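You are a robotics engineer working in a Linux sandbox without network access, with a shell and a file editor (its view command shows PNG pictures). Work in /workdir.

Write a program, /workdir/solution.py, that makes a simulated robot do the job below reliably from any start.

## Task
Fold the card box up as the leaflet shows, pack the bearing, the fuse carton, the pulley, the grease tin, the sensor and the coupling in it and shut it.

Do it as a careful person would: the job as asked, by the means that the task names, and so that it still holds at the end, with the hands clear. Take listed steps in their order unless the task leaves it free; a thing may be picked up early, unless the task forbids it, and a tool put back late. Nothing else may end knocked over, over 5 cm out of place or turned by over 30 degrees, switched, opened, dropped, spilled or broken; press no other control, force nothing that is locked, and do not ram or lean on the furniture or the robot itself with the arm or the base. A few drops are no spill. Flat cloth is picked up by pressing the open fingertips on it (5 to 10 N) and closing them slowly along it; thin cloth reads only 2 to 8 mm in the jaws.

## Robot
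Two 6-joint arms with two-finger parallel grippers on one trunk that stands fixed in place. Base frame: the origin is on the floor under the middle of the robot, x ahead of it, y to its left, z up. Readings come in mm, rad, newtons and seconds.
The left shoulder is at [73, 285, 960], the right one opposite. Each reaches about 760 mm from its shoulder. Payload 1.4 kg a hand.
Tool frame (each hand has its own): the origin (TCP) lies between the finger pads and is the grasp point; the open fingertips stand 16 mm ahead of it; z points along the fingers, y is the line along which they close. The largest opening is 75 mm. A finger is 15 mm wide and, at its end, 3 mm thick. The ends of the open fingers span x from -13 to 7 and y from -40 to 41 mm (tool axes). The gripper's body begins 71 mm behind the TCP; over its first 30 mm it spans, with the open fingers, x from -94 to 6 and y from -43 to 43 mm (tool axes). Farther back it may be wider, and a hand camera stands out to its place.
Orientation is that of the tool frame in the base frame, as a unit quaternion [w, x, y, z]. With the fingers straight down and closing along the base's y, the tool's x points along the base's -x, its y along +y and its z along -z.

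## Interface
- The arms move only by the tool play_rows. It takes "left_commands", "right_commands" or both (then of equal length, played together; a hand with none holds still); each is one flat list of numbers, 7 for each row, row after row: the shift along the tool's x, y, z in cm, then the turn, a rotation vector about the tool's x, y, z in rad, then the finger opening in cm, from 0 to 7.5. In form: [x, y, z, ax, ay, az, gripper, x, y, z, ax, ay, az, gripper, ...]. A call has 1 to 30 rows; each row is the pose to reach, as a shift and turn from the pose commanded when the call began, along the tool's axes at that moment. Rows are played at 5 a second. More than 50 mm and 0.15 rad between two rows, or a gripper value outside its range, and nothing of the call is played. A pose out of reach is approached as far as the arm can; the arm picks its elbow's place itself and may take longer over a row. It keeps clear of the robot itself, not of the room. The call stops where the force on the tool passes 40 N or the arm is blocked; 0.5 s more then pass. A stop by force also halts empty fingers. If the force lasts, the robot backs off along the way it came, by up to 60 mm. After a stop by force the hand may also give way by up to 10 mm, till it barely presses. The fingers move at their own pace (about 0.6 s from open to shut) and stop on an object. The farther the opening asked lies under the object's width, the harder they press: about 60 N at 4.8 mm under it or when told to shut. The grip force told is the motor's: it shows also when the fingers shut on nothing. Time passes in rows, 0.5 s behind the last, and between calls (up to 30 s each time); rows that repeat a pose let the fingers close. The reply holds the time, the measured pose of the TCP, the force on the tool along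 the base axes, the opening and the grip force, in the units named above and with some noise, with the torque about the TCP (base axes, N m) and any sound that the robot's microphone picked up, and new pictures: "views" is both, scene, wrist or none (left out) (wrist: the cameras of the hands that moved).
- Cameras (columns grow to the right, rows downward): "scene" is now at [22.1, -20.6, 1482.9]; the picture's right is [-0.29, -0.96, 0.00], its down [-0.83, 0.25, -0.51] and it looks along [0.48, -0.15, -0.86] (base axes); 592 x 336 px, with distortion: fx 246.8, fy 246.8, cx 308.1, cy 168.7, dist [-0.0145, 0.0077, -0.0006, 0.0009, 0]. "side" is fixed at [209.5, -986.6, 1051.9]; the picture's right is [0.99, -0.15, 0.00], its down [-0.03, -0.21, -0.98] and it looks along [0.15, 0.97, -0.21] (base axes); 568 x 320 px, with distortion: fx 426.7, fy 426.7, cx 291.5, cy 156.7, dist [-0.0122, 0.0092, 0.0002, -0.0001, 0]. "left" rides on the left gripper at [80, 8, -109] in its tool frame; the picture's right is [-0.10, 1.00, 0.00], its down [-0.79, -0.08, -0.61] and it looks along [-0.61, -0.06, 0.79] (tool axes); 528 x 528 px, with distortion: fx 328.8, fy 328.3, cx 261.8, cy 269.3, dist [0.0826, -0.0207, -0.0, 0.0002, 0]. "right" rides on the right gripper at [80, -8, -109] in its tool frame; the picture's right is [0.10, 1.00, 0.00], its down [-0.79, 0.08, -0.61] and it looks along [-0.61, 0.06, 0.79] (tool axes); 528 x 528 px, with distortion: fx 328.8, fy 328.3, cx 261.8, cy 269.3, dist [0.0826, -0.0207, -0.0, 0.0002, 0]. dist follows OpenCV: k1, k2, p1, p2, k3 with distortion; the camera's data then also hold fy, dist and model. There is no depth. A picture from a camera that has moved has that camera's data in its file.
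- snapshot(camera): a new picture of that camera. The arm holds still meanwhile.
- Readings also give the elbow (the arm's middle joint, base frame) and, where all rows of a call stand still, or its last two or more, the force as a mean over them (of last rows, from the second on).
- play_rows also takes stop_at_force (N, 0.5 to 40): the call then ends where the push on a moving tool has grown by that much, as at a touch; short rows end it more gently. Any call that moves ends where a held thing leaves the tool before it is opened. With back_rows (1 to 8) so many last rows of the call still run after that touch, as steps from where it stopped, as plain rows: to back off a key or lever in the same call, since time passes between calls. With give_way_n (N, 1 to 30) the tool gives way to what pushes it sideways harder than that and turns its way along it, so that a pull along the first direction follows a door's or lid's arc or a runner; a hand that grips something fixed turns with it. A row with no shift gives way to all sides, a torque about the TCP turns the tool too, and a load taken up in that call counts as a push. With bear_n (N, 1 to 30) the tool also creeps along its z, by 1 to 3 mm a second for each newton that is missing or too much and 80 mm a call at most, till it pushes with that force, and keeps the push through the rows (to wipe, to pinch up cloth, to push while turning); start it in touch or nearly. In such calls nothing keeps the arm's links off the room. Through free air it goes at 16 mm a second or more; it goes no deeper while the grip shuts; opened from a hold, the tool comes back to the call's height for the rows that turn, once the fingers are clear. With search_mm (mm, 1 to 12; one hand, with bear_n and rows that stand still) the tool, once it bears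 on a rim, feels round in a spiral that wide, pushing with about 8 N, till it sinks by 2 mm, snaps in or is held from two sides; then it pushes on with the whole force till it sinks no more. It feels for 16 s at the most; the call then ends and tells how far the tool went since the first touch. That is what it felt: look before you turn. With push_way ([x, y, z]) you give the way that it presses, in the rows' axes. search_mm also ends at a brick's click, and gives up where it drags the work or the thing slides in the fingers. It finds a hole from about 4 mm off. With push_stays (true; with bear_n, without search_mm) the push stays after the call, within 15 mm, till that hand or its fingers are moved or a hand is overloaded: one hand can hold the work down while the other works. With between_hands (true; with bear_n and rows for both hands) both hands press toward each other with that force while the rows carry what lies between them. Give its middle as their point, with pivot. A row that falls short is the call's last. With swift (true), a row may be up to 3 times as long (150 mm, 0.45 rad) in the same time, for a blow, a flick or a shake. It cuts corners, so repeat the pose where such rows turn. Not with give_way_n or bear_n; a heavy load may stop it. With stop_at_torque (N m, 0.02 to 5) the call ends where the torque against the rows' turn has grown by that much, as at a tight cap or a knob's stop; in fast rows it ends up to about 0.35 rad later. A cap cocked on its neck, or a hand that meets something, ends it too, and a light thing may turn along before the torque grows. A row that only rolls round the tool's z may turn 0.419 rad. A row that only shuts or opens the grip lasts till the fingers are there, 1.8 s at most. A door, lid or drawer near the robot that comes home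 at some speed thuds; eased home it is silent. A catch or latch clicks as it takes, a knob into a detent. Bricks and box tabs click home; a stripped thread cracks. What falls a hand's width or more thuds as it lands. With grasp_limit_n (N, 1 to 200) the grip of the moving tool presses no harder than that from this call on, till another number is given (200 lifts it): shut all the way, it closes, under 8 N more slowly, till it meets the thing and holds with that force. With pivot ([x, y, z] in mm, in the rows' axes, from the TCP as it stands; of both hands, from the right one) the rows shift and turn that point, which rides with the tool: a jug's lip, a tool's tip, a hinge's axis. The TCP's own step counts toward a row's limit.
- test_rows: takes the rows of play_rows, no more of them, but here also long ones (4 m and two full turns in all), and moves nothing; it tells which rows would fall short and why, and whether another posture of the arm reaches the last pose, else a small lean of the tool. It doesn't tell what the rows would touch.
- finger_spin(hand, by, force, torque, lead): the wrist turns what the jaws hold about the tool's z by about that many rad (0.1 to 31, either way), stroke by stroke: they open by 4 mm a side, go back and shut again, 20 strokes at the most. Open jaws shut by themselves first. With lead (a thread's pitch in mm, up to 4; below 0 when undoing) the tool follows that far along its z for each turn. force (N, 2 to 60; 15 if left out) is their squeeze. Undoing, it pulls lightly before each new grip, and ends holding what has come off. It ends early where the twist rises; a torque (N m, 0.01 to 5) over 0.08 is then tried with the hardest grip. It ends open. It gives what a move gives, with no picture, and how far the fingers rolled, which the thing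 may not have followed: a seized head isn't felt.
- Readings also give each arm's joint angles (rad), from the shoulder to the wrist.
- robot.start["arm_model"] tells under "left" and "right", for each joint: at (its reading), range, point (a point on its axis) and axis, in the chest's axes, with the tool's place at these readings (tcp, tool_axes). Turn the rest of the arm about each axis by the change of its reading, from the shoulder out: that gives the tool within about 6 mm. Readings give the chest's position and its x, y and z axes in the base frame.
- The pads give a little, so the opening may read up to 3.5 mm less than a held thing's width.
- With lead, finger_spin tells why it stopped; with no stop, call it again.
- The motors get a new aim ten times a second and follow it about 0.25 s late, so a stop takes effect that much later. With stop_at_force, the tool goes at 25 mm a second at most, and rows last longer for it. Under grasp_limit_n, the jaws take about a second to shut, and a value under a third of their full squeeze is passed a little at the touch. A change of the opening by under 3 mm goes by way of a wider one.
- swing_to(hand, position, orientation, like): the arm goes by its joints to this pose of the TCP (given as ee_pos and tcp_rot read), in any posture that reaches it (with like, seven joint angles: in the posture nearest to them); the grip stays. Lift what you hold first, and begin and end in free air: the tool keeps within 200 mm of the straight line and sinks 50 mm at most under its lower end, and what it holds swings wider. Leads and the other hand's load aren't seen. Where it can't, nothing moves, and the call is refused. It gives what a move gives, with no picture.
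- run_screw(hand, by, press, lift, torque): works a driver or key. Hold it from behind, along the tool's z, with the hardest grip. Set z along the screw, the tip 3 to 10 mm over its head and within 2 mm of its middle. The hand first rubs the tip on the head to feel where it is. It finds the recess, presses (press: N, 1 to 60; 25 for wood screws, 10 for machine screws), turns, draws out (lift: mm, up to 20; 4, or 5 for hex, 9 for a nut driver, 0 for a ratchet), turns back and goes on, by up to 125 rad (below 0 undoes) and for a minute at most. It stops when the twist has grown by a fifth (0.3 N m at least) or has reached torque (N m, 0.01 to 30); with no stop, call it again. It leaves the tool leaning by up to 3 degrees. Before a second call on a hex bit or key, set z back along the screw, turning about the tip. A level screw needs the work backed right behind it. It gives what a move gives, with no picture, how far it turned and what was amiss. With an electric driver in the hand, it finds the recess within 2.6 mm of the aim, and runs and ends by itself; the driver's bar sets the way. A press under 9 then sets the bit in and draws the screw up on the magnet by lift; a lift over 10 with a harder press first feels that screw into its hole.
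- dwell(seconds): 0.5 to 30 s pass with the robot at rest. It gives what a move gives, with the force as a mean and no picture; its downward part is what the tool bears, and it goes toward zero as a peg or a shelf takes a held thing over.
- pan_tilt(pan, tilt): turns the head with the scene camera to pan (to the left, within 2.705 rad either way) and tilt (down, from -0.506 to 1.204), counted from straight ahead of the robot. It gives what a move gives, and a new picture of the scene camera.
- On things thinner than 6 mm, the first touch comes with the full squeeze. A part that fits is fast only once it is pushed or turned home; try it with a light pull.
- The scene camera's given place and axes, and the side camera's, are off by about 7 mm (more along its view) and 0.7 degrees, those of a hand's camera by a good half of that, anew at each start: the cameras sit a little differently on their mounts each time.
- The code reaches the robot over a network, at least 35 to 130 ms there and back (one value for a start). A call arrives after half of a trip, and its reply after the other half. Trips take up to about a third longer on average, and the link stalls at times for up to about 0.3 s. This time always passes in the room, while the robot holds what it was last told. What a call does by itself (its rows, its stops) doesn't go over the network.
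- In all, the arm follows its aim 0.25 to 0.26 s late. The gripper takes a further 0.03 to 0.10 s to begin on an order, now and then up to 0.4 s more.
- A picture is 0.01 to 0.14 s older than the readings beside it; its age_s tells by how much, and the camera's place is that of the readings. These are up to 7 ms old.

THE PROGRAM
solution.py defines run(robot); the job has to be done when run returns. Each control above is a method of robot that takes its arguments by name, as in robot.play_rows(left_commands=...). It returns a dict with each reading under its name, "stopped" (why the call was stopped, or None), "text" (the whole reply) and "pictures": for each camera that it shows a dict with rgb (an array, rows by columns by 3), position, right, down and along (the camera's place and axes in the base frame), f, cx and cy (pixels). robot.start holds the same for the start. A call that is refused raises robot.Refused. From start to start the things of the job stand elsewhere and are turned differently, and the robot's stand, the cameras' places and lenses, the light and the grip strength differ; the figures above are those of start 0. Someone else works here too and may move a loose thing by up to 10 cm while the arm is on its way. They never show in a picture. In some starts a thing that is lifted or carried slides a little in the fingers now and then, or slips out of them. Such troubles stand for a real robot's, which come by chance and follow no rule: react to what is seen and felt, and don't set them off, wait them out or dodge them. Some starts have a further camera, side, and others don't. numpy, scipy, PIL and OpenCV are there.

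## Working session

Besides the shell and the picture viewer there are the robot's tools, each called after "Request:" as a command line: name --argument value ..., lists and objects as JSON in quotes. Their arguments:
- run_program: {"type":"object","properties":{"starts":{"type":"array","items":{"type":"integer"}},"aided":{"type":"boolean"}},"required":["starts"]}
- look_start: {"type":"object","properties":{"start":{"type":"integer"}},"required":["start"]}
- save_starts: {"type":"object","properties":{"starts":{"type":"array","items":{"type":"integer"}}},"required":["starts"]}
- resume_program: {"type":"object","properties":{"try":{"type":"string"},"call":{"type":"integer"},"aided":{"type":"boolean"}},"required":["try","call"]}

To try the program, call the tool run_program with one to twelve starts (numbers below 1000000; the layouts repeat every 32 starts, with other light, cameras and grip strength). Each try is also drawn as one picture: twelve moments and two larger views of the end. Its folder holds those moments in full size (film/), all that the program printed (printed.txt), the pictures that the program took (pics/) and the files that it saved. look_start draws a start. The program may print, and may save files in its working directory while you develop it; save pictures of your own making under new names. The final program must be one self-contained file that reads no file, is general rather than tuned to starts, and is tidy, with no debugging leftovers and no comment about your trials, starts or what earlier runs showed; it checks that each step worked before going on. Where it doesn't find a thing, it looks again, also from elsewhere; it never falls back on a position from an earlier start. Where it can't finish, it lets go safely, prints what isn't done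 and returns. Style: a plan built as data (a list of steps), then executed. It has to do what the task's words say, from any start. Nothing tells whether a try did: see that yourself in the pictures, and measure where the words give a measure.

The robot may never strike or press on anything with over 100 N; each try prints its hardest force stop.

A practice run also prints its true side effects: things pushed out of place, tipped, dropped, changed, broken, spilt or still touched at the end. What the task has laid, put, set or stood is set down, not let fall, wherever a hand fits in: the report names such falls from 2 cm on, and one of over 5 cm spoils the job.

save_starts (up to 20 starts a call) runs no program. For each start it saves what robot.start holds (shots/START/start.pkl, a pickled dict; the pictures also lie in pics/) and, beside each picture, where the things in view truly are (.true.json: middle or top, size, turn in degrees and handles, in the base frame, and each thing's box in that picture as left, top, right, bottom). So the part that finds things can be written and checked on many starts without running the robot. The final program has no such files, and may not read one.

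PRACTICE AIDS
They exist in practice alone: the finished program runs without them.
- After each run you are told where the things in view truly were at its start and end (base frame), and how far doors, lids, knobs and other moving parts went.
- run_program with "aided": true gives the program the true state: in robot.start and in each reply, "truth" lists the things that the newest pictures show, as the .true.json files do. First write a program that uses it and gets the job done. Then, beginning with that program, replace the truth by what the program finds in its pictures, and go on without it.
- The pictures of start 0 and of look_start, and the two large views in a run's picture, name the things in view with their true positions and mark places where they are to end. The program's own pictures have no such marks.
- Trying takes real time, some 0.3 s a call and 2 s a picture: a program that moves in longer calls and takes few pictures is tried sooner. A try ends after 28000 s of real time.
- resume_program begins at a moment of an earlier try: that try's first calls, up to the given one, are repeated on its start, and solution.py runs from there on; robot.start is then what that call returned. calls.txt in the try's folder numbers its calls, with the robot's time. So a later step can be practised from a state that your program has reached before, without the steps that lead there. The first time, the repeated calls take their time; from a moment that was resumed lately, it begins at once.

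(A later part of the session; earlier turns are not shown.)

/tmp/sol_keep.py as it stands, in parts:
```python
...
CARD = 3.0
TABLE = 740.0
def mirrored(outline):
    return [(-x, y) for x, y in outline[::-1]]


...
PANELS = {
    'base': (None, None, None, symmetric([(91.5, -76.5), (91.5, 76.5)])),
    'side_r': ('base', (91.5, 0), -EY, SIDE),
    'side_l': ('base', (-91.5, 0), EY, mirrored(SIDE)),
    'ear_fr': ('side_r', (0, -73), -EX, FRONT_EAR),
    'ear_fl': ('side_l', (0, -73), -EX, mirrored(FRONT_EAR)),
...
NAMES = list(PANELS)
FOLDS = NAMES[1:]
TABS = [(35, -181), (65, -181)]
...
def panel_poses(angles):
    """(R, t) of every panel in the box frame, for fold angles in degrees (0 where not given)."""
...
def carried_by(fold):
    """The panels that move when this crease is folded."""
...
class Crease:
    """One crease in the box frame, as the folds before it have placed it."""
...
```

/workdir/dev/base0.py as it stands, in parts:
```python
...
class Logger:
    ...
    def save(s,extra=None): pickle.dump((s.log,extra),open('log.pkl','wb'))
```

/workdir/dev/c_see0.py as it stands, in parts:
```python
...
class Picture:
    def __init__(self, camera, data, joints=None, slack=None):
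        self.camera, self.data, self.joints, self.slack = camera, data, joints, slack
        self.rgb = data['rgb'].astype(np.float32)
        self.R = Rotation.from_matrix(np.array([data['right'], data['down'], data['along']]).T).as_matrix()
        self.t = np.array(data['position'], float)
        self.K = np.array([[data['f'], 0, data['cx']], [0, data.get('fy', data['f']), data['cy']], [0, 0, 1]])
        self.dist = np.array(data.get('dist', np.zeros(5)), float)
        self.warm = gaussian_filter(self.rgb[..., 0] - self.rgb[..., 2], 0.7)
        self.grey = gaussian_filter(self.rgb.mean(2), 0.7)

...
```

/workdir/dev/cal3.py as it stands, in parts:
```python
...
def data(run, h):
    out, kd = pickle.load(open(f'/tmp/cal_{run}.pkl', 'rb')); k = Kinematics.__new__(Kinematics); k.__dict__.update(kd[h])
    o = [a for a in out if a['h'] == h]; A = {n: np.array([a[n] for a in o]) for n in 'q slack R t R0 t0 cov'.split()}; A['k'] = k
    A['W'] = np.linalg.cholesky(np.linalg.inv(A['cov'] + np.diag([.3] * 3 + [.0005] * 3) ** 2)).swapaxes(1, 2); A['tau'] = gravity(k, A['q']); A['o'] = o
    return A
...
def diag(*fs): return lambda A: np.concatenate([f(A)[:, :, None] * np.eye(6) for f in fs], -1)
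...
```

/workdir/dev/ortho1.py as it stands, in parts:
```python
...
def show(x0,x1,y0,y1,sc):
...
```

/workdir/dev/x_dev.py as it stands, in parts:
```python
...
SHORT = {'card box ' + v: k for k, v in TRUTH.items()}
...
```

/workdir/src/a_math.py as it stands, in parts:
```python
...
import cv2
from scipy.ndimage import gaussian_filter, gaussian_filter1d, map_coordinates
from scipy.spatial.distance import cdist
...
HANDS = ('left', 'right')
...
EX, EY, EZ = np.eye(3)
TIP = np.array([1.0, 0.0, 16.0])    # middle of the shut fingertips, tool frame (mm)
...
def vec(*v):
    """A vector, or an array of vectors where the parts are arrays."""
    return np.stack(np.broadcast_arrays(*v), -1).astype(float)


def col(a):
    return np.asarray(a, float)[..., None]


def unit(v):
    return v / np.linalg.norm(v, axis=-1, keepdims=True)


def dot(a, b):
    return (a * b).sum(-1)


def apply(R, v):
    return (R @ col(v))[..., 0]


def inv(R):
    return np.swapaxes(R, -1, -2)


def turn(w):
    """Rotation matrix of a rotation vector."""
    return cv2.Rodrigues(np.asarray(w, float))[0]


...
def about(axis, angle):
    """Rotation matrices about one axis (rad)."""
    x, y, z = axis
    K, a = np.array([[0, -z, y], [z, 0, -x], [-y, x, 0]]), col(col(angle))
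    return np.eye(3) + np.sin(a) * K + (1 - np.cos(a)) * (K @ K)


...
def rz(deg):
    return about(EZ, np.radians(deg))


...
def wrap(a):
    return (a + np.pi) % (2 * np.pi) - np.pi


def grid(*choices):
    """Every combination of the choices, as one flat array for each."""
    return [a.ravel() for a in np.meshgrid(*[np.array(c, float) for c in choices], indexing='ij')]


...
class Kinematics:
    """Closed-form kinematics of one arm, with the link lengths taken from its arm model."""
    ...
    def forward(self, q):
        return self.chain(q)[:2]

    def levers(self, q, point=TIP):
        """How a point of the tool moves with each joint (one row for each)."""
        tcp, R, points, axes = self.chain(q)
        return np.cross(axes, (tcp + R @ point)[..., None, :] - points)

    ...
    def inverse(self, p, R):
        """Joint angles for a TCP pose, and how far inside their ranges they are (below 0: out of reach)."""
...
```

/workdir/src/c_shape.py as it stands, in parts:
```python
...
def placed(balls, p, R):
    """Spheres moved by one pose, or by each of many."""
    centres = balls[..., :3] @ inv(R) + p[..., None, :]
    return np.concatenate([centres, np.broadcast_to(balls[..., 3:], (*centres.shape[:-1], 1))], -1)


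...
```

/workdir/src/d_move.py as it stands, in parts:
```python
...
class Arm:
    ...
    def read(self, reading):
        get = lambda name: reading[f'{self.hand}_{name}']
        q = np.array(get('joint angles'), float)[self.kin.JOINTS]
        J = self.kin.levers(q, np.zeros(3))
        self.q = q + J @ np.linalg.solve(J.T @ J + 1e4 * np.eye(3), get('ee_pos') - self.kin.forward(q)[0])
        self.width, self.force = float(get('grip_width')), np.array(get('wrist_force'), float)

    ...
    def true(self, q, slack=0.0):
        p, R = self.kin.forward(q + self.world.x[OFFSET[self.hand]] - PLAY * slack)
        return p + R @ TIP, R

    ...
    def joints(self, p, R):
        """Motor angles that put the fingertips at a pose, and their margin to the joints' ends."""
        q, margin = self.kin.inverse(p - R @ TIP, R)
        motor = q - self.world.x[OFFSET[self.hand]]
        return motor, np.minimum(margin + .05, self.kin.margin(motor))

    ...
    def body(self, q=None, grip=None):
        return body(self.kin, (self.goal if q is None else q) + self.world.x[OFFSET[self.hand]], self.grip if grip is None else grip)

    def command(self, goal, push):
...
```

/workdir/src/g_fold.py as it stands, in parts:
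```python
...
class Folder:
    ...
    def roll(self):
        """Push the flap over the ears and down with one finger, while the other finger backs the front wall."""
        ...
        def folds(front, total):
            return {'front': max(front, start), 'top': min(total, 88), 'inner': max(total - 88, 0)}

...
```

View /tmp/m.png

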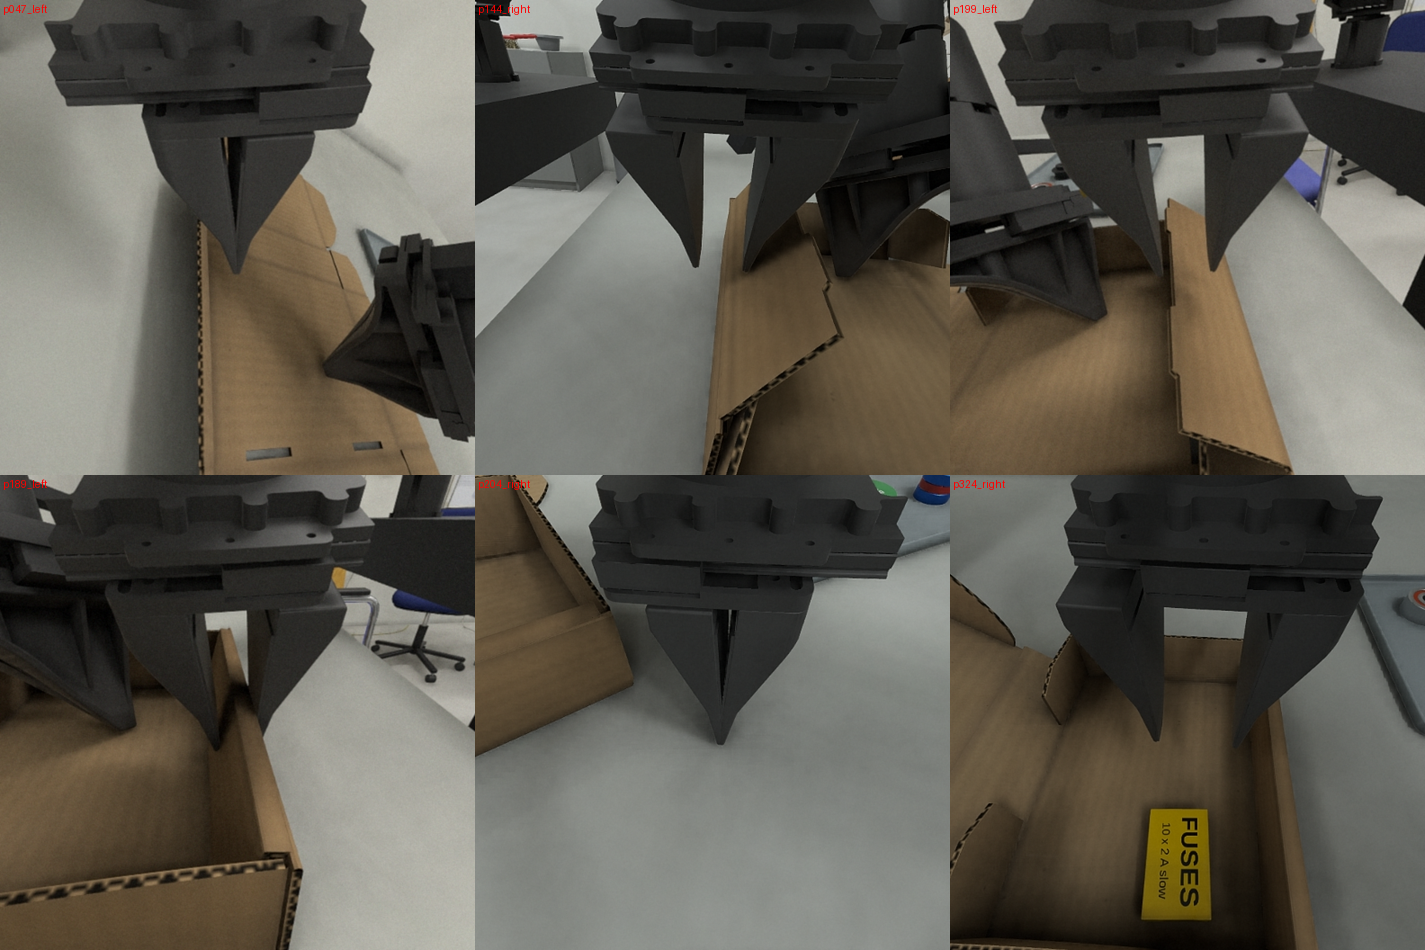

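View /tmp/m2.png

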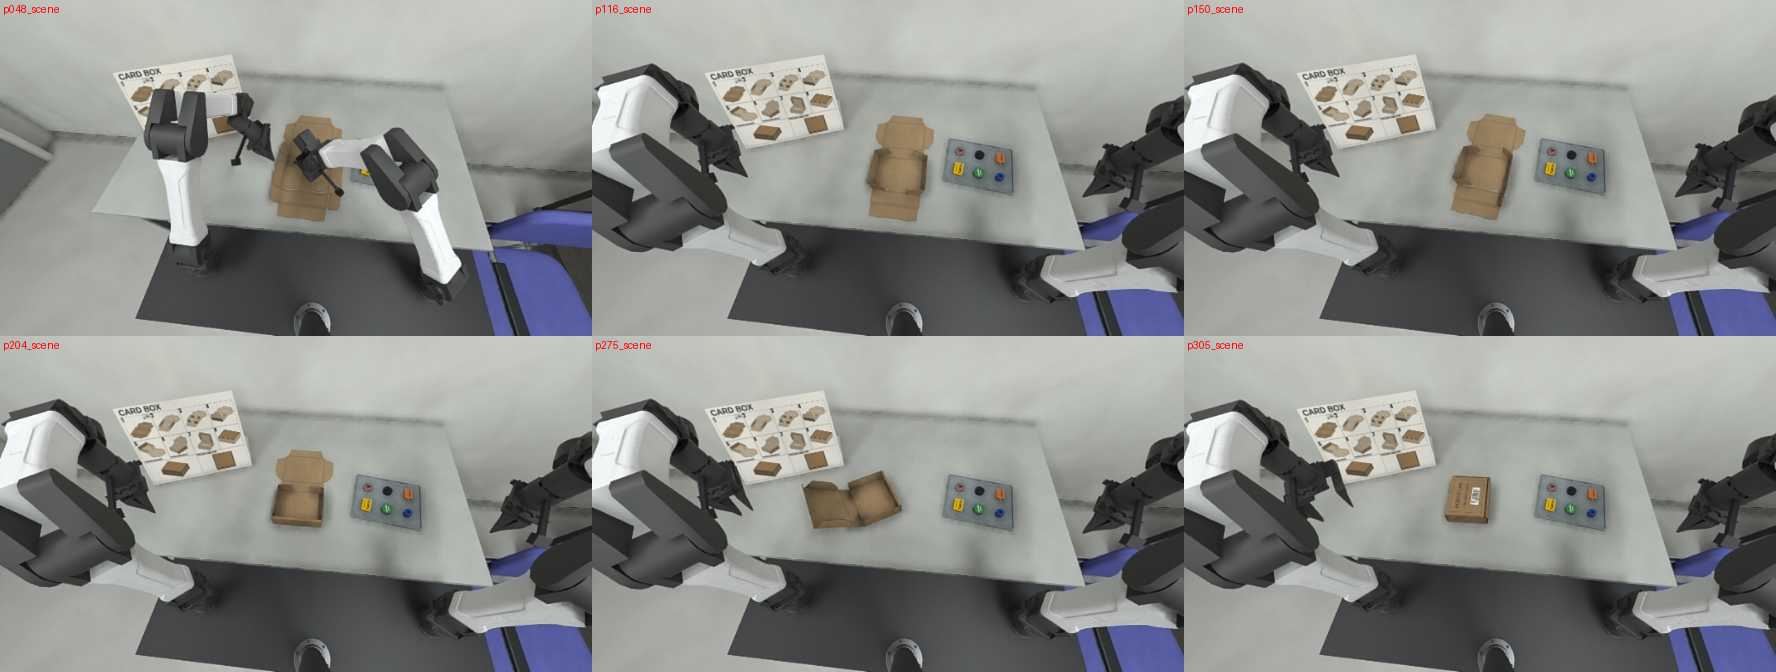

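```bash
cd /workdir; mkdir -p old; cp -r src old/src_ctx1; cp dev/c_see0.py dev/x_dev.py old/
cat > src/c_see.py <<'EOF'


# ---------------------------------------------------------------------------------------------
# Seeing. One state holds what is known of the arms' true geometry, of the cameras' mounts, and of
# the box's place and folds. It is fitted to the card's edges in each picture.
# ---------------------------------------------------------------------------------------------
OFFSET = {'left': slice(0, 6), 'right': slice(17, 23)}      # of the joints' readings
STAND = {'left': slice(6, 11), 'right': slice(23, 28)}      # shift and tilt of an arm's foot
MOUNT = {'left': slice(11, 17), 'right': slice(28, 34), 'scene': slice(34, 40)}
RIG, PLACE, ANGLE, SHAKE = slice(0, 40), slice(40, 43), slice(43, 57), slice(57, 63)
ARM_MEAN = [-.004, .009, .003, .044, -.007, 0, 8, 3, -3.5, -.003, -.023] + [0] * 6
ARM_SPREAD = [.012, .012, .012, .045, .025, .07, 10, 7, 4, .008, .008] + [5] * 3 + [.007] * 3
PLAY = vec(.0035, .001, .0005, .001, .0015, .001)   # backlash of each joint (rad)
SAG = vec(0, 1.7e-5, 0, 8.6e-5, 12e-5, 0)           # unread bending for each mm of lever of the hand's weight (rad)
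HAND_MASS = vec(-15, 0, -110)
FINGER_CORNERS = np.array([[6.5, -39.3, 16.0], [6.5, 39.3, 16.0]])     # of the open hand, as its camera sees them


def _edge_points():
    """Points along the panels' outlines: panel, whether on a crease, place and direction."""
    rows = []

    def add(panel, crease, *corners):
        for a, b in zip(corners, corners[1:]):
            a, b = vec(*a, CARD / 2), vec(*b, CARD / 2)
            n = max(1, int(np.linalg.norm(b - a) / 6))
            rows.extend((NAMES.index(panel), crease, *(a + (b - a) * (i + .5) / n), *unit(b - a)) for i in range(n))

    for name, (_, _, _, outline) in PANELS.items():
        for a, b in zip(outline, outline[1:] + outline[:1]):
            creases = [fold for fold, (parent, point, axis, _) in PANELS.items() if parent and name in (fold, parent)
                       and all(abs(np.cross(vec(*p, 0) - vec(*point, 0), axis)[2]) < .1 for p in (a, b))]
            if name == 'inner' and not creases and a[1] == b[1]:
                add(name, False, (-30, a[1]), (30, a[1]))
            elif name in creases or not creases:
                add(name, bool(creases), a, b)
    add('inner', False, *TABS)
    add('inner', False, *mirrored(TABS))
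    rows = np.array(rows)
    return rows[:, 0].astype(int), rows[:, 1] > 0, rows[:, 2:5], rows[:, 5:]


def _faces(outline):
    """The planes that bound a panel, as normal and distance; padded to nine."""
    corners = vec(*np.transpose(outline), 0)
    normals = unit(np.cross(np.roll(corners, -1, 0) - corners, EZ))
    return np.vstack([np.c_[normals, dot(normals, corners)], [0, 0, -1, 0], *[[0, 0, 1, CARD]] * (8 - len(outline))])


EDGE_PANEL, EDGE_CREASE, EDGE_POINT, EDGE_ALONG = _edge_points()
FACES = np.array([_faces(outline) for *_, outline in PANELS.values()])
MOVED_BY = np.array([[name in carried_by(fold) for fold in FOLDS] for name in NAMES])
Edges = namedtuple('Edges', 'panel p along across half on_card')


def panel_arrays(angles):
    return [np.array(part) for part in zip(*panel_poses(angles).values())]


def cast(eye, points, R, t):
    """How far from the eye the rays toward some points meet the card (box frame); inf where they miss it."""
    normals = FACES[..., :3] @ inv(R)
    room = FACES[..., 3] + dot(normals, (t - eye)[:, None])
    slope = (unit(points - eye) @ normals.reshape(-1, 3).T).reshape(len(points), *room.shape) + 1e-9
    depth = room / slope
    enter, leave = np.where(slope < 0, depth, 0).max(-1), np.where(slope > 0, depth, np.inf).min(-1)
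    return np.where(enter < leave, enter, np.inf).min(-1)


def contours(eye, angles, panels=NAMES):
    """The edges of the card that show from a place (box frame): middle of each, half its width, and what lies behind it."""
    R, t = panel_arrays(angles)
    some = np.isin(EDGE_PANEL, [NAMES.index(name) for name in panels])
    panel, crease = EDGE_PANEL[some], EDGE_CREASE[some]
    p, along, up = apply(R[panel], EDGE_POINT[some]) + t[panel], apply(R[panel], EDGE_ALONG[some]), R[panel, :, 2]
    ray, out, distance = unit(p - eye), np.cross(along, up), np.linalg.norm(p - eye, axis=1)
    across = unit(np.cross(ray, along) + 1e-9)
    across *= col(np.where(dot(across, out) < 0, -1, 1))
    half = CARD / 2 * np.where(crease, 1, abs(dot(up, across)))
    first, second = (cast(eye, p + across * col(half + beyond), R, t) - distance for beyond in (.4, 3.5))
    flutes = (dot(out, ray) < 0) & ~crease
    shown = (first > -3) & (second > 6) & (abs(dot(ray, along)) < .95)
    return Edges(*(part[shown] for part in (panel, p + across * col(half * ~flutes), along, across, half * flutes, second < np.inf)))


class Picture:
    """One picture, with its colours taken relative to the grey table, and with the arms masked."""

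    def __init__(self, camera, data, arms):
        self.camera, arm = camera, arms.get(camera)
        self.joints, self.slack = (arm.q.copy(), arm.slack) if arm else (None, None)
        self.R = Rotation.from_matrix(np.array([data['right'], data['down'], data['along']]).T).as_matrix()
        self.t = np.array(data['position'], float)
        self.K = np.array([[data['f'], 0, data['cx']], [0, data.get('fy', data['f']), data['cy']], [0, 0, 1]])
        self.dist = np.array(data.get('dist', np.zeros(5)), float)
        rgb = cv2.GaussianBlur(data['rgb'].astype(np.float32), (0, 0), .6) + 2
        white = rgb[490:520, 200:330].mean((0, 1)) / .27 if arm else np.median(rgb[::4, ::4], (0, 1))
        self.rgb = rgb / white
        grey, warm = self.rgb.mean(2), self.rgb[..., 0] - self.rgb[..., 2]
        self.card = np.clip((cv2.blur(warm, (2, 2)) / grey - .12) / .16, 0, 1)
        dark = cv2.morphologyEx(np.uint8((grey < .42) & (self.card < .3)), cv2.MORPH_OPEN, np.ones((7, 7) if arm else (3, 3)))
        self.arms = self.covered(arms.values())
        self.hidden = cv2.dilate(dark, np.ones((5, 5) if arm else (3, 3))) | self.arms
        self.layers = np.dstack([grey, 2 * warm, self.card, 1 - self.hidden]).astype(np.float32)

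    def covered(self, arms):
        """The pixels that the arms take up."""
        rows, columns = self.card.shape
        rays = unit(self.rays(np.stack(grid(np.arange(1.5, columns, 4), np.arange(1.5, rows, 4)), 1))) @ self.R.T
        balls = np.vstack([body(arm.kin, arm.q, arm.width) if arm.hand == self.camera else arm.body(arm.q, arm.width) for arm in arms])
        distance = np.linalg.norm(balls[:, :3] - self.t, axis=1)
        balls, distance = balls[distance > balls[:, 3] + 30], distance[distance > balls[:, 3] + 30]
        hit = (np.float32(rays) @ np.float32(balls[:, :3] - self.t).T > np.sqrt(distance ** 2 - balls[:, 3] ** 2)).any(1)
        return cv2.resize(np.uint8(hit.reshape(columns // 4, -1).T), (columns, rows), interpolation=cv2.INTER_NEAREST)

    def pixels(self, points):
        """Where points given in the camera's axes show."""
        x, y = np.moveaxis(points[..., :2] / np.maximum(points[..., 2:], 1e-3), -1, 0)
        r2 = np.minimum(x * x + y * y, 3.0)
        k1, k2, p1, p2, k3 = self.dist
        d = 1 + r2 * (k1 + r2 * (k2 + r2 * k3))
        return vec(x * d + 2 * p1 * x * y + p2 * (r2 + 2 * x * x), y * d + p1 * (r2 + 2 * y * y) + 2 * p2 * x * y) * np.diag(self.K)[:2] + self.K[:2, 2]

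    def rays(self, uv):
        xy = cv2.undistortPoints(np.array(uv, float).reshape(1, -1, 2), self.K, self.dist).reshape(-1, 2)
        return np.c_[xy, np.ones(len(xy))]

    def profile(self, uv, normal, step, half, on_card, shifts):
        """How much each edge, shifted along its normal, looks like an edge of card; and whether it is in view there."""
        def band(*offsets):
            lines = [uv[:, None] + normal[:, None] * col(shifts + col(offset)) + k * step[:, None] for offset in offsets for k in (-1, 0, 1)]
            return np.mean([sample(self.layers, line) for line in lines], 0)

        def differ(a, b):
            return np.hypot(a[..., 0] - b[..., 0], a[..., 1] - b[..., 1]) / (a[..., 0] + b[..., 0] + .1)

        inner, middle, outer = band(-half - 2), band(-.6 * half, .6 * half), band(half + 2)
        shown = np.minimum(inner[..., 3], outer[..., 3]) > .9
        likely = np.maximum(inner[..., 2], middle[..., 2]) * np.where(on_card[:, None], outer[..., 2], 1.1 - outer[..., 2])
        return np.sqrt(differ(inner, middle) * differ(outer, middle)) * likely * shown, shown


def sample(image, uv):
    """The image's values at a table of pixels; 0 outside it."""
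    return cv2.remap(image, np.float32(np.clip(uv, -9, 9999)), None, cv2.INTER_LINEAR)


def evidence(response):
    """Edge responses brought to between 0 and 1."""
    return response ** 2 / (response ** 2 + .045 ** 2)


class World:
    def __init__(self, kin):
        self.kin, self.random = kin, np.random.default_rng(0)
        self.x = np.r_[ARM_MEAN * 2, np.zeros(29)]
        self.P = np.diag(np.square(ARM_SPREAD * 2 + [7.] * 3 + [.012] * 3 + [20, 20, .1] + [1e-3] * 20))

    def box(self, x=None):
        a, b, yaw = (self.x if x is None else x)[PLACE]
        return about(EZ, yaw), vec(a, b, TABLE)

    def angles(self, x=None):
        return dict(zip(FOLDS, np.degrees((self.x if x is None else x)[ANGLE])))

    @property
    def pose(self):
        """The box's place and turn (degrees)."""
        return vec(*self.x[PLACE][:2], np.degrees(wrap(self.x[PLACE][2])))

    @pose.setter
    def pose(self, pose):
        self.x[PLACE] = *pose[:2], np.radians(pose[2])

    def assume(self, **angles):
        for fold, angle in angles.items():
            self.x[ANGLE][FOLDS.index(fold)] = np.radians(angle)

    def forget(self, part, spread):
        self.P[part, :] = self.P[:, part] = 0
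        self.P[part, part] = np.diag(np.square(spread))

    def doubt(self, shift, spread, **spreads):
        """Allow for the box having moved by so many mm, and its folds by so many degrees."""
        self.forget(PLACE, [shift, shift, shift / 170])
        self.forget(ANGLE, np.radians([spreads.get(fold, spread) for fold in FOLDS]))

    def spread(self, fold):
        return np.degrees(np.sqrt(np.diag(self.P)[ANGLE][FOLDS.index(fold)]))

    def stand(self, hand, x=None):
        """The shift and turn from an arm as it is read to the arm as it stands."""
        stand, foot = (self.x if x is None else x)[STAND[hand]], self.kin[hand].foot
        R = turn(vec(*stand[3:], 0))
        return foot + stand[:3] - R @ foot, R

    def bias(self, hand, q, x=None):
        """True joint angles less the ones read."""
        return (self.x if x is None else x)[OFFSET[hand]] - SAG * self.kin[hand].levers(q, HAND_MASS)[..., 2]

    def tool(self, hand, q, slack, x=None):
        (t, Q), (p, R) = self.stand(hand, x), self.kin[hand].forward(q + self.bias(hand, q, x) - PLAY * slack)
        return p @ Q.T + t, Q @ R

    def camera(self, pic, x=None):
        x = self.x if x is None else x
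        mount, shake = x[MOUNT[pic.camera]], x[SHAKE]
        R, t = pic.R @ turn(mount[3:]), pic.t + pic.R @ mount[:3]
        if pic.camera in HANDS:
            (p0, R0), (p1, R1) = self.kin[pic.camera].forward(pic.joints), self.tool(pic.camera, pic.joints, pic.slack, x)
            R, t = R1 @ R0.T @ R, p1 + R1 @ R0.T @ (t - p0)
        return turn(shake[3:]) @ R, t + shake[:3]

    def view(self, pic, x=None):
        """The camera's axes and place in the box frame."""
        (Rc, tc), (Rb, tb) = self.camera(pic, x), self.box(x)
        return Rb.T @ Rc, (tc - tb) @ Rb

    def twists(self, pic, x):
        """How the camera shifts and turns in the box frame with each part of the state."""
        R, t = self.view(pic, x)
        out = np.zeros((6, len(x)))
        for part in (PLACE, SHAKE, *(parts[pic.camera] for parts in (MOUNT, OFFSET, STAND) if pic.camera in parts)):
            for i in np.arange(len(x))[part][np.diag(self.P)[part] > 1e-11]:
                R2, t2 = self.view(pic, x + 1e-5 * (np.arange(len(x)) == i))
                out[:, i] = np.r_[t2 - t, (R2 @ R.T)[[2, 0, 1], [1, 2, 0]]] / 1e-5
        return out

    @staticmethod
    def measure(pic, R, eye, edges, shifts):
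        """The edges that lie in the picture, the pixels they shift by for each mm, and their profiles."""
        uv = pic.pixels((edges.p - eye) @ R)
        inside = ((uv > 0) & (uv < pic.card.shape[::-1])).all(1) & ((edges.p - eye) @ R[:, 2] > 30)
        edges, uv = Edges(*(part[inside] for part in edges)), uv[inside]
        if not len(uv):
            return edges, np.zeros((0, 3)), np.zeros((0, len(shifts))), np.zeros((0, len(shifts)), bool)
        slopes = np.stack([pic.pixels((edges.p + .1 * axis - eye) @ R) - uv for axis in np.eye(3)], -1) * 10
        step = apply(slopes, edges.along)
        normal = unit(step[:, ::-1] * [1, -1])
        normal *= col(np.sign(dot(normal, apply(slopes, edges.across))))
        gain = apply(inv(slopes), normal)
        return edges, gain, *pic.profile(uv, normal, 2.3 * step, edges.half * dot(gain, edges.across), edges.on_card, shifts)

    def solve(self, x, J, misses, sigma):
        """The state that best explains some measurements and what was known before, and its covariance."""
        known, d = np.linalg.inv(self.P), np.zeros(len(x))
        for soft in (6, 3, 2, 1.3, 1.3, 1.3):
            weight = 1 / sigma ** 2 / (1 + ((misses - J @ d) / sigma / soft) ** 2)
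            H = known + J.T @ (J * col(weight))
            d = np.linalg.solve(H, J.T @ (weight * misses) + known @ (self.x - x))
        return x + d, np.linalg.inv(H)

    def consensus(self, J, root, scores, shifts):
        """The shifts of all edges, drawn together from the state's doubt, that the picture bears out best."""
        modes, sizes, _ = np.linalg.svd(J @ root, full_matrices=False)
        modes = (modes * sizes)[:, :max(1, (sizes > .7 * np.sqrt(len(J))).sum())]
        mean, spread, rows = np.zeros(modes.shape[1]), np.eye(modes.shape[1]), np.arange(len(J))
        for _ in range(9):
            blur = np.clip(.25 * np.linalg.norm(modes @ spread) / np.sqrt(len(J)), .7, 5) / (shifts[1] - shifts[0])
            table = gaussian_filter1d(maximum_filter1d(scores, 1 + 2 * int(blur), 1), blur, 1)
            draws = mean + self.random.normal(size=(500, len(mean))) @ spread.T
            at = np.clip(np.rint((draws @ modes.T - shifts[0]) / (shifts[1] - shifts[0])).astype(int), 0, len(shifts) - 1)
            best = draws[np.argsort(1.2 * dot(draws, draws) - table[rows, at].sum(1))[:25]]
            mean, spread = best[:8].mean(0), np.linalg.cholesky(.8 * np.cov(best.T).reshape(len(mean), -1) + .2 * spread @ spread.T)
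        return modes @ mean

    def fit(self, pic):
        """Fit the state to the edges in a picture. Tells how many of them it showed, and what share was found."""
        self.x[SHAKE] = 0
        self.forget(SHAKE, [.6] * 3 + [.0025] * 3 if pic.camera in HANDS else [.3] * 3 + [3e-4] * 3)
        x, P, root = self.x.copy(), self.P, np.linalg.cholesky(self.P)
        for share in (1, .25, 0, 0):
            (R, eye), angles = self.view(pic, x), self.angles(x)
            edges, gain, *_ = self.measure(pic, R, eye, contours(eye, angles), np.zeros(1))
            if len(gain) < 12:
                return 0, 0.
            creases = [Crease(fold, angles) for fold in FOLDS]
            J = -np.c_[gain, np.cross(edges.p - eye, gain)] @ self.twists(pic, x)
            J[:, ANGLE] = MOVED_BY[edges.panel] * np.transpose([dot(gain, np.cross(c.axis, edges.p - c.origin)) for c in creases])
            reach = np.clip(3 * share * np.percentile(np.linalg.norm(J @ root, axis=1), 80), 0, 90)
            shifts = np.linspace(-1, 1, 2 * int(min(2 * reach + 7, 70)) + 1) * (reach + 3.5)
            *_, response, shown = self.measure(pic, R, eye, edges, shifts)
            guess = self.consensus(J, share * root, np.where(shown, evidence(response), .3), shifts) if reach > 2 else np.zeros(len(J))
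            near = response * (abs(shifts - col(guess)) < 3 + reach / 15)
            peak, rows = np.clip(near.argmax(1), 1, len(shifts) - 2), np.arange(len(J))
            before, top, after = (response[rows, peak + k] for k in (-1, 0, 1))
            found = (top > .03) & (top >= np.maximum(before, after)) & (np.minimum(before, after) > 0)
            misses = shifts[peak] + (shifts[1] - shifts[0]) * (before - after) / (2 * (before + after) - 4 * top - 1e-9)
            sigma = (.6 + .7 * np.linalg.norm(gain, axis=1) + reach / 20) * np.where(edges.on_card, 1.4, 1)
            x, P = self.solve(x, J[found], misses[found], sigma[found])
        self.x, self.P = x, (P + P.T) / 2
        clear = shown[:, len(shifts) // 2] & ~edges.on_card
        return clear.sum(), (clear & found & (abs(misses) < 1.3 * sigma)).sum() / max(clear.sum(), 1)

    def scan(self, pictures, fold, low, high):
        """Look for a fold's angle all over a range. Tells by how many edge points the angle found is borne out."""
        choices, scores = np.arange(low, high, 2.), []
        views = [(pic, *self.view(pic)) for pic in pictures]
        for angle in choices:
            scores.append(0)
            for pic, R, eye in views:
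                edges = contours(eye, {**self.angles(), fold: angle}, carried_by(fold))
                _, gain, response, shown = self.measure(pic, R, eye, edges, np.linspace(-1, 1, 3) * (1.6 if pic.camera in HANDS else .5))
                scores[-1] += ((evidence(response.max(1)) - .4) * shown[:, 1] * np.clip(2 * np.linalg.norm(gain, axis=1), 0, 1)).sum()
        scores = gaussian_filter1d(np.array(scores, float), .8) - np.square((choices - self.angles()[fold]) / 30)
        if scores.max() > 2:
            self.assume(**{fold: choices[scores.argmax()]})
        return scores.max()

    def ground(self, pic, xs, ys, height):
        """The pixels at which a level grid of points shows."""
        R, t = self.camera(pic)
        return pic.pixels((vec(xs[:, None], ys, TABLE + height) - t) @ R)

    def locate(self, pic, yaws):
        """Find the box anywhere on the table by its silhouette. Tells what share of it matches."""
        xs, ys, eye = np.arange(-150, 1050, 5.), np.arange(-650, 950, 5.), self.camera(pic)[1] - TABLE * EZ
        seen = sample(np.float32((2 * pic.card - 1) * (1 - pic.hidden)), self.ground(pic, xs, ys, 0))
        corners = [vec(*np.transpose(PANELS[name][3]), CARD / 2) @ R.T + t for name, (R, t) in panel_poses(self.angles()).items()]
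        middle, best = vec(*self.pose[:2], 0), (-np.inf,)
        for yaw in yaws:
            shape = np.zeros((160, 160), np.uint8)
            for points in corners:
                rays = points @ rz(yaw).T + middle - eye
                cv2.fillPoly(shape, [np.int32(((eye - middle - rays * eye[2] / rays[:, 2:])[:, 1::-1] / 5 + 80) * 16)], 1, shift=4)
            _, score, _, at = cv2.minMaxLoc(cv2.matchTemplate(seen, 2 * np.float32(shape) - cv2.dilate(shape, np.ones((9, 9))), cv2.TM_CCORR))
            best = max(best, (score / cv2.dilate(shape, np.ones((9, 9))).sum(), xs[at[1] + 80], ys[at[0] + 80], yaw))
        self.pose = best[1:]
        return best[0]

    def fit_fingers(self, pictures):
        """Fit a hand camera's mount to where the open fingertips show in some of its pictures."""
        pic, (p, R) = pictures[0], self.kin[pictures[0].camera].forward(pictures[0].joints)
        brightest = np.max([picture.rgb.max(2) for picture in pictures], 0)

        def expected(x):
            mount = x[MOUNT[pic.camera]]
            return pic.pixels((FINGER_CORNERS @ R.T + p - pic.t - pic.R @ mount[:3]) @ pic.R @ turn(mount[3:])).ravel()

        found = []
        for u, v in np.rint(expected(self.x)).astype(int).reshape(2, 2):
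            patch = brightest[v - 45:v + 70, u - 60:u + 60]
            labels = cv2.connectedComponents(np.uint8(patch < (np.percentile(patch[-10:], 15) + np.median(patch[:30])) / 2))[1]
            rows, columns = np.nonzero(labels == np.bincount(labels[-1], labels[-1] > 0).argmax())
            found += [u - 60 + columns[rows <= rows.min() + 2].mean(), v - 45 + rows.min() - .5]
        x = self.x
        for _ in range(2):
            J = np.transpose([(expected(x + 1e-5 * axis) - expected(x)) / 1e-5 for axis in np.eye(len(x))])
            x, P = self.solve(x, J, found - expected(x), np.full(4, 1.2))
        self.x, self.P = x, (P + P.T) / 2
        return np.abs(found - expected(x)).max()
EOF
python3 - <<'EOF'
import re
p='/workdir/src/a_math.py'; s=open(p).read()
s=s.replace("from scipy.ndimage import gaussian_filter, gaussian_filter1d, map_coordinates","from scipy.ndimage import gaussian_filter1d, maximum_filter1d"); open(p,'w').write(s)
p='/workdir/src/d_move.py'; s=open(p).read()
s=s.replace("""        p, R = self.kin.forward(q + self.world.x[OFFSET[self.hand]] - PLAY * slack)
""","""        p, R = self.world.tool(self.hand, q, slack)
""")
s=s.replace("""        q, margin = self.kin.inverse(p - R @ TIP, R)
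        motor = q - self.world.x[OFFSET[self.hand]]
""","""        t, Q = self.world.stand(self.hand)
        q, margin = self.kin.inverse((p - R @ TIP - t) @ Q, Q.T @ R)
        motor = q - self.world.bias(self.hand, q - self.world.x[OFFSET[self.hand]])
""")
s=s.replace("""        return body(self.kin, (self.goal if q is None else q) + self.world.x[OFFSET[self.hand]], self.grip if grip is None else grip)
""","""        q = self.goal if q is None else q
        return placed(body(self.kin, q + self.world.bias(self.hand, q), self.grip if grip is None else grip), *self.world.stand(self.hand))
""")
open(p,'w').write(s)
EOF
cat > dev/lib.py <<'EOF'
import os, json, glob, pickle, time, sys; os.chdir('/workdir')
for f in sorted(glob.glob('src/*.py')) + ['dev/x_dev.py']: exec(compile(open(f).read(), f, 'exec'))
def things(s):
    out = {}
    for f in glob.glob(f'shots/{s}/pics/*.true.json'):
        for t in json.load(open(f))['things']: out[t['name']] = t
    return out
def kins(d):
    kin = {}
    for h in HANDS: kin[h] = Kinematics.__new__(Kinematics); kin[h].__dict__.update(d['kin'][h])
    return kin
class FakeArm(Arm):
    slack = 0
    def __init__(self, hand, world, d):
        self.hand, self.world, self.kin = hand, world, world.kin[hand]
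        self.q = d['q'][hand]; self.width = d.get('width', {}).get(hand, 30.); self.slack = d['slack'] if hand == d['camera'] else 0
def load(path, world):
    d = pickle.load(open(path, 'rb'))
    pic = Picture(d['camera'], d['data'], {h: FakeArm(h, world, d) for h in HANDS}); pic.raw = d['data']['rgb']; pic.truth = d['truth'] or []
    return pic
def true_angles(truth): return {SHORT[t['name']]: t['now'] for t in truth if t['name'] in SHORT}
def true_pose(truth):
    b = [t for t in truth if t['name'] == 'card box']
    return b and [*b[0]['centre'][:2], b[0]['yaw']]
def draw(world, pic, scale=1):
    im = pic.raw.copy(); im[pic.hidden > 0] = im[pic.hidden > 0] * [1, 1, 1] // 2 + [0, 0, 50]
    im = cv2.resize(im, None, fx=scale, fy=scale, interpolation=cv2.INTER_CUBIC)
    R, eye = world.view(pic); e, gain, resp, shown = world.measure(pic, R, eye, contours(eye, world.angles()), np.linspace(-1, 1, 3))
    for uv, r, s, oc in zip(pic.pixels((e.p - eye) @ R), resp.max(1) if len(resp) else [], shown[:, 1], e.on_card):
        cv2.circle(im, tuple(np.int32(((uv + .5) * scale - .5) * 8)), 9, (90, 90, 90) if not s else (255, 0, 0) if r < .03 else (0, 255, 255) if oc else (0, 255, 0), -1, cv2.LINE_AA, 3)
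    return im
def sheet(ims, cols, path='/tmp/m.png'):
    h, w = max(i.shape[0] for i in ims), max(i.shape[1] for i in ims); W = np.zeros((h * -(-len(ims) // cols), w * cols, 3), np.uint8)
    for k, i in enumerate(ims): W[k // cols * h:k // cols * h + i.shape[0], k % cols * w:k % cols * w + i.shape[1]] = i
    Image.fromarray(W).save(path)
EOF
cat > dev/t1.py <<'EOF'
exec(open('/workdir/dev/lib.py').read())
for run in ('060_start30', '060_start3', '060_start9'):
    fs = sorted(glob.glob(f'runs/{run}/p*.pkl')); w = World(kins(pickle.load(open(fs[0], 'rb'))))
    sc = load(fs[0], w); w.pose = (400, 100, 0); t = time.time(); s = w.locate(sc, np.arange(-180, 180, 4.)); print(run, s, w.pose, true_pose(sc.truth), time.time() - t)
    w.doubt(20, .3); print(w.fit(sc), w.pose, time.time() - t); ims = [draw(w, sc)]
    for h in HANDS:
        F = [f for f in fs if h in f]; pics = [load(f, w) for f in F[:10]]; print('tips', w.fit_fingers(pics))
        for p in pics:
            t = time.time(); n, s = w.fit(p); print(f'{n} {s:.2f} {np.abs(w.x[SHAKE][:3]).max():.1f} {time.time() - t:.2f}s', end=' | ')
        ims += [draw(w, pics[-1])]
        print('\n', w.x[OFFSET[h]] * 1000, w.x[STAND[h]] * [1, 1, 1, 1000, 1000], w.x[MOUNT[h]] * [1, 1, 1, 1000, 1000, 1000], w.pose)
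    pickle.dump((w.x, w.P), open(f'/tmp/w_{run}.pkl', 'wb'))
sheet(ims, 3)
EOF
python3 dev/t1.py
```

```text
060_start30 0.8889907867893956 [420.  55. -92.] [422.0, 59.0, -92.0] 0.29360222816467285
(np.int64(229), np.float64(0.9650655021834061)) [428.6  56.3 -91.5] 0.41624999046325684
tips 0.3218360407882983
64 0.98 0.0 0.14s | 119 1.00 0.2 0.11s | 180 0.99 0.2 0.12s | 93 0.99 0.1 0.09s | 141 0.99 0.3 0.10s | 88 0.97 0.3 0.09s | 88 0.99 0.2 0.10s | 119 0.98 0.2 0.10s | 142 1.00 0.1 0.10s | 69 1.00 0.2 0.09s | 
 [ -8.4  17.2   3.   -8.6 -32.4 -75.6] [  4.6  -0.5  -1.8  -2.7 -28.6] [-4.2  3.8 -3.3  4.4  8.2  1.8] [428.9  59.1 -91.9]
tips 0.34602697781966185
67 1.00 0.0 0.11s | 79 0.95 0.3 0.10s | 88 1.00 0.2 0.10s | 147 0.99 0.4 0.11s | 112 1.00 0.2 0.10s | 136 0.99 0.1 0.10s | 136 0.98 0.2 0.10s | 97 0.98 0.3 0.10s | 164 0.99 0.3 0.10s | 129 0.98 0.3 0.11s | 
 [ -7.4   1.1   9.9  88.   -7.3 -57.7] [ 22.5   3.3  -6.   -4.9 -23.3] [ 4.6  2.5 -4.9 10.6 -2.   2.3] [424.1  58.  -92.1]
060_start3 0.8540526209091789 [390. 260. -96.] [377.0, 257.0, -95.0] 0.22588109970092773
(np.int64(223), np.float64(0.9327354260089686)) [400.7 268.1 -94.7] 0.31668567657470703
tips 0.4472715182744764
119 0.97 0.1 0.16s | 77 1.00 0.1 0.13s | 51 0.98 0.1 0.11s | 87 1.00 0.3 0.11s | 129 0.99 0.1 0.10s | 70 0.96 0.2 0.09s | 69 1.00 0.1 0.10s | 63 0.98 0.2 0.09s | 112 1.00 0.4 0.10s | 156 0.99 0.3 0.11s | 
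 [ -7.3   6.1   5.5  60.3 -11.2  66. ] [ 27.    9.3  -2.6  -5.7 -20.3] [ 2.9 -2.1 -7.5 -0.6 -1.5 -2.5] [388.9 263.  -94.5]
tips 0.15381881531942554
102 0.99 0.1 0.14s | 139 0.99 0.1 0.12s | 81 1.00 0.2 0.11s | 84 1.00 0.1 0.10s | 135 0.99 0.1 0.10s | 181 0.99 0.2 0.12s | 184 0.99 0.2 0.12s | 68 0.99 0.3 0.10s | 72 1.00 0.2 0.09s | 118 0.99 0.4 0.10s | 
 [  -8.3   14.2   -4.    72.4  -14.6 -118.8] [ 23.4   6.2  -2.6  -3.5 -18.8] [ 2.8 -5.3  1.9  0.3  2.8  2.5] [384.1 260.6 -94.6]
060_start9 0.9132518111610558 [ 395.   60. -112.] [392.0, 70.0, -114.0] 0.2249002456665039
(np.int64(230), np.float64(0.9652173913043478)) [ 394.4   66.5 -114.1] 0.31261491775512695
tips 0.33592075843063185
48 1.00 0.0 0.14s | 110 0.99 0.5 0.10s | 171 0.99 0.3 0.12s | 125 1.00 0.2 0.10s | 135 0.99 0.3 0.10s | 73 1.00 0.1 0.09s | 74 1.00 0.1 0.09s | 113 0.99 0.3 0.09s | 130 0.98 0.3 0.10s | 80 1.00 0.1 0.09s | 
 [ 2.4 18.1 -1.7  3.5 13.5 33.7] [  3.3   0.9  -1.9  -2.  -25.8] [-2.3 -3.3 -7.7 -6.   9.3 -2.2] [ 396.2   70.8 -113.8]
tips 0.2067725347493763
79 0.99 0.0 0.14s | 137 0.99 0.1 0.12s | 89 0.99 0.3 0.10s | 61 0.98 0.1 0.09s | 75 0.95 0.3 0.09s | 130 0.99 0.2 0.10s | 132 1.00 0.1 0.10s | 102 0.99 0.1 0.10s | 105 0.96 0.2 0.10s | 78 0.99 0.1 0.09s | 
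 [ -2.1   8.1  -1.8  37.6   8.1 -53.2] [ 10.7   3.4  -1.3   0.8 -15.6] [ 2.2 -1.5  4.1 -3.7  3.5  4.4] [ 395.1   70.1 -113.9]
```

```bash
cd /workdir; cat > dev/t2.py <<'EOF'
exec(open('/workdir/dev/lib.py').read())
x, P = pickle.load(open('/tmp/w_060_start30.pkl', 'rb')); ims = []; rng = np.random.default_rng(2)
for f in '026*/p047_left 030*/p144_right 037*/p199_left 038*/p189_left 039*/p204_right 043*/p215_left 053*/p324_right 027*/p048_scene 029*/p116_scene 035*/p150_scene 040*/p204_scene 047*/p221_scene 048*/p258_scene 048*/p275_scene 059*/p305_scene'.split():
    g = glob.glob(f'runs/{f}.pkl')[0]; d = pickle.load(open(g, 'rb'))
    w = World(kins(pickle.load(open('runs/060_start30/p004_scene.pkl', 'rb')))); w.x, w.P = x.copy(), P.copy(); w.forget(RIG, [1e-6] * 40)
    if 'q' not in d: d['q'] = {h: d['joints'] if h == d['camera'] else vec(-1.2, .3, 1.5, 1.3, 1.5, 0) for h in HANDS}; g = '/tmp/x.pkl'; pickle.dump(d, open(g, 'wb'))
    pic = load(g, w); A = {**dict(zip(FOLDS, np.degrees(d['x'][36:50]))), **true_angles(pic.truth)}; tp = true_pose(pic.truth)
    w.assume(**{k: v + rng.normal() * 3 for k, v in A.items()}); w.pose = np.array(tp) + rng.normal(size=3) * [4, 4, 1]
    w.doubt(6, 5); t = time.time(); n, s = w.fit(pic)
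    print(f, n, f'{s:.2f}', w.pose - tp, f'{time.time() - t:.2f}s', ' '.join(f'{k}:{A[k]:.0f}{v - A[k]:+.0f}~{w.spread(k):.0f}' for k, v in w.angles().items() if w.spread(k) < 3.5 and k in true_angles(pic.truth)))
    im = draw(w, pic, 1 if pic.camera in HANDS else 4)
    if pic.camera == 'scene': im = im[440:900, 900:1428]
    ims.append(im)
sheet(ims[:7], 4); sheet(ims[7:], 4, '/tmp/m2.png')
EOF
python3 dev/t2.py
```

```text
026*/p047_left 39 0.97 [ 0.9 -1.3 -0.1] 0.11s side_r:0+1~2 back:0-1~2
030*/p144_right 70 0.87 [ 2.4  0.4 -0.6] 0.11s side_l:62-0~2 ear_fr:108-2~2 front:95-4~0 top:29-0~3 inner:1+9~3
037*/p199_left 48 1.00 [ 1.6 -3.1 -0.6] 0.09s side_r:85-1~2 ear_br:83+0~2 front:52+2~1 top:57-4~2 inner:32+3~2
038*/p189_left 47 0.89 [ 0.4 -1.9  0.2] 0.08s side_l:91-2~2 ear_fl:93-5~1 front:91+5~1 inner:84-3~3
039*/p204_right 17 0.88 [ 0.  -3.4  0.3] 0.07s front:89-4~1
043*/p215_left 49 1.00 [ 3.3 -4.6  0.1] 0.08s back:0-0~1 lid:0+0~1 tuck:-0-0~2
053*/p324_right 45 0.98 [ 5.9  2.2 -0.2] 0.08s side_r:89-1~1 side_l:89+1~1 ear_br:85+0~1 ear_bl:85+0~1 front:90-2~1 back:37-1~2
027*/p048_scene 174 0.98 [ 3.1 -1.5 -0.2] 0.08s side_l:53-3~1 ear_fl:0+0~2 ear_bl:0+3~3 front:0-3~3 back:0-1~3
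029*/p116_scene 215 1.00 [ 3.3 -1.7 -0.1] 0.07s side_l:73-2~1 ear_fl:78-3~2
035*/p150_scene 220 0.99 [ 4.1 -0.7 -0.5] 0.07s side_l:73-1~1 ear_fl:89-3~2 front:0-3~3
040*/p204_scene 195 0.99 [ 4.8 -0.9  0.1] 0.08s side_l:91-3~1 ear_fl:90-6~2 front:90-10~1
047*/p221_scene 203 0.99 [ 5.3 -1.5  0.1] 0.08s side_l:90-1~1 front:90-4~1
048*/p258_scene 215 0.88 [ 5.5 -0.9 -0.7] 0.09s side_r:89-6~1 ear_br:85-5~3 wing_r:92-10~3
048*/p275_scene 218 0.95 [ 5.  -1.5  0.1] 0.09s ear_br:85+4~2 ear_bl:85-1~2 back:38-3~2 lid:-0+5~2 wing_r:92+2~2 wing_l:95+0~2 tuck:67-3~1
059*/p305_scene 157 1.00 [ 5.2 -0.4 -0.6] 0.06s side_l:90-3~3 back:87+1~1 lid:92-1~1
```

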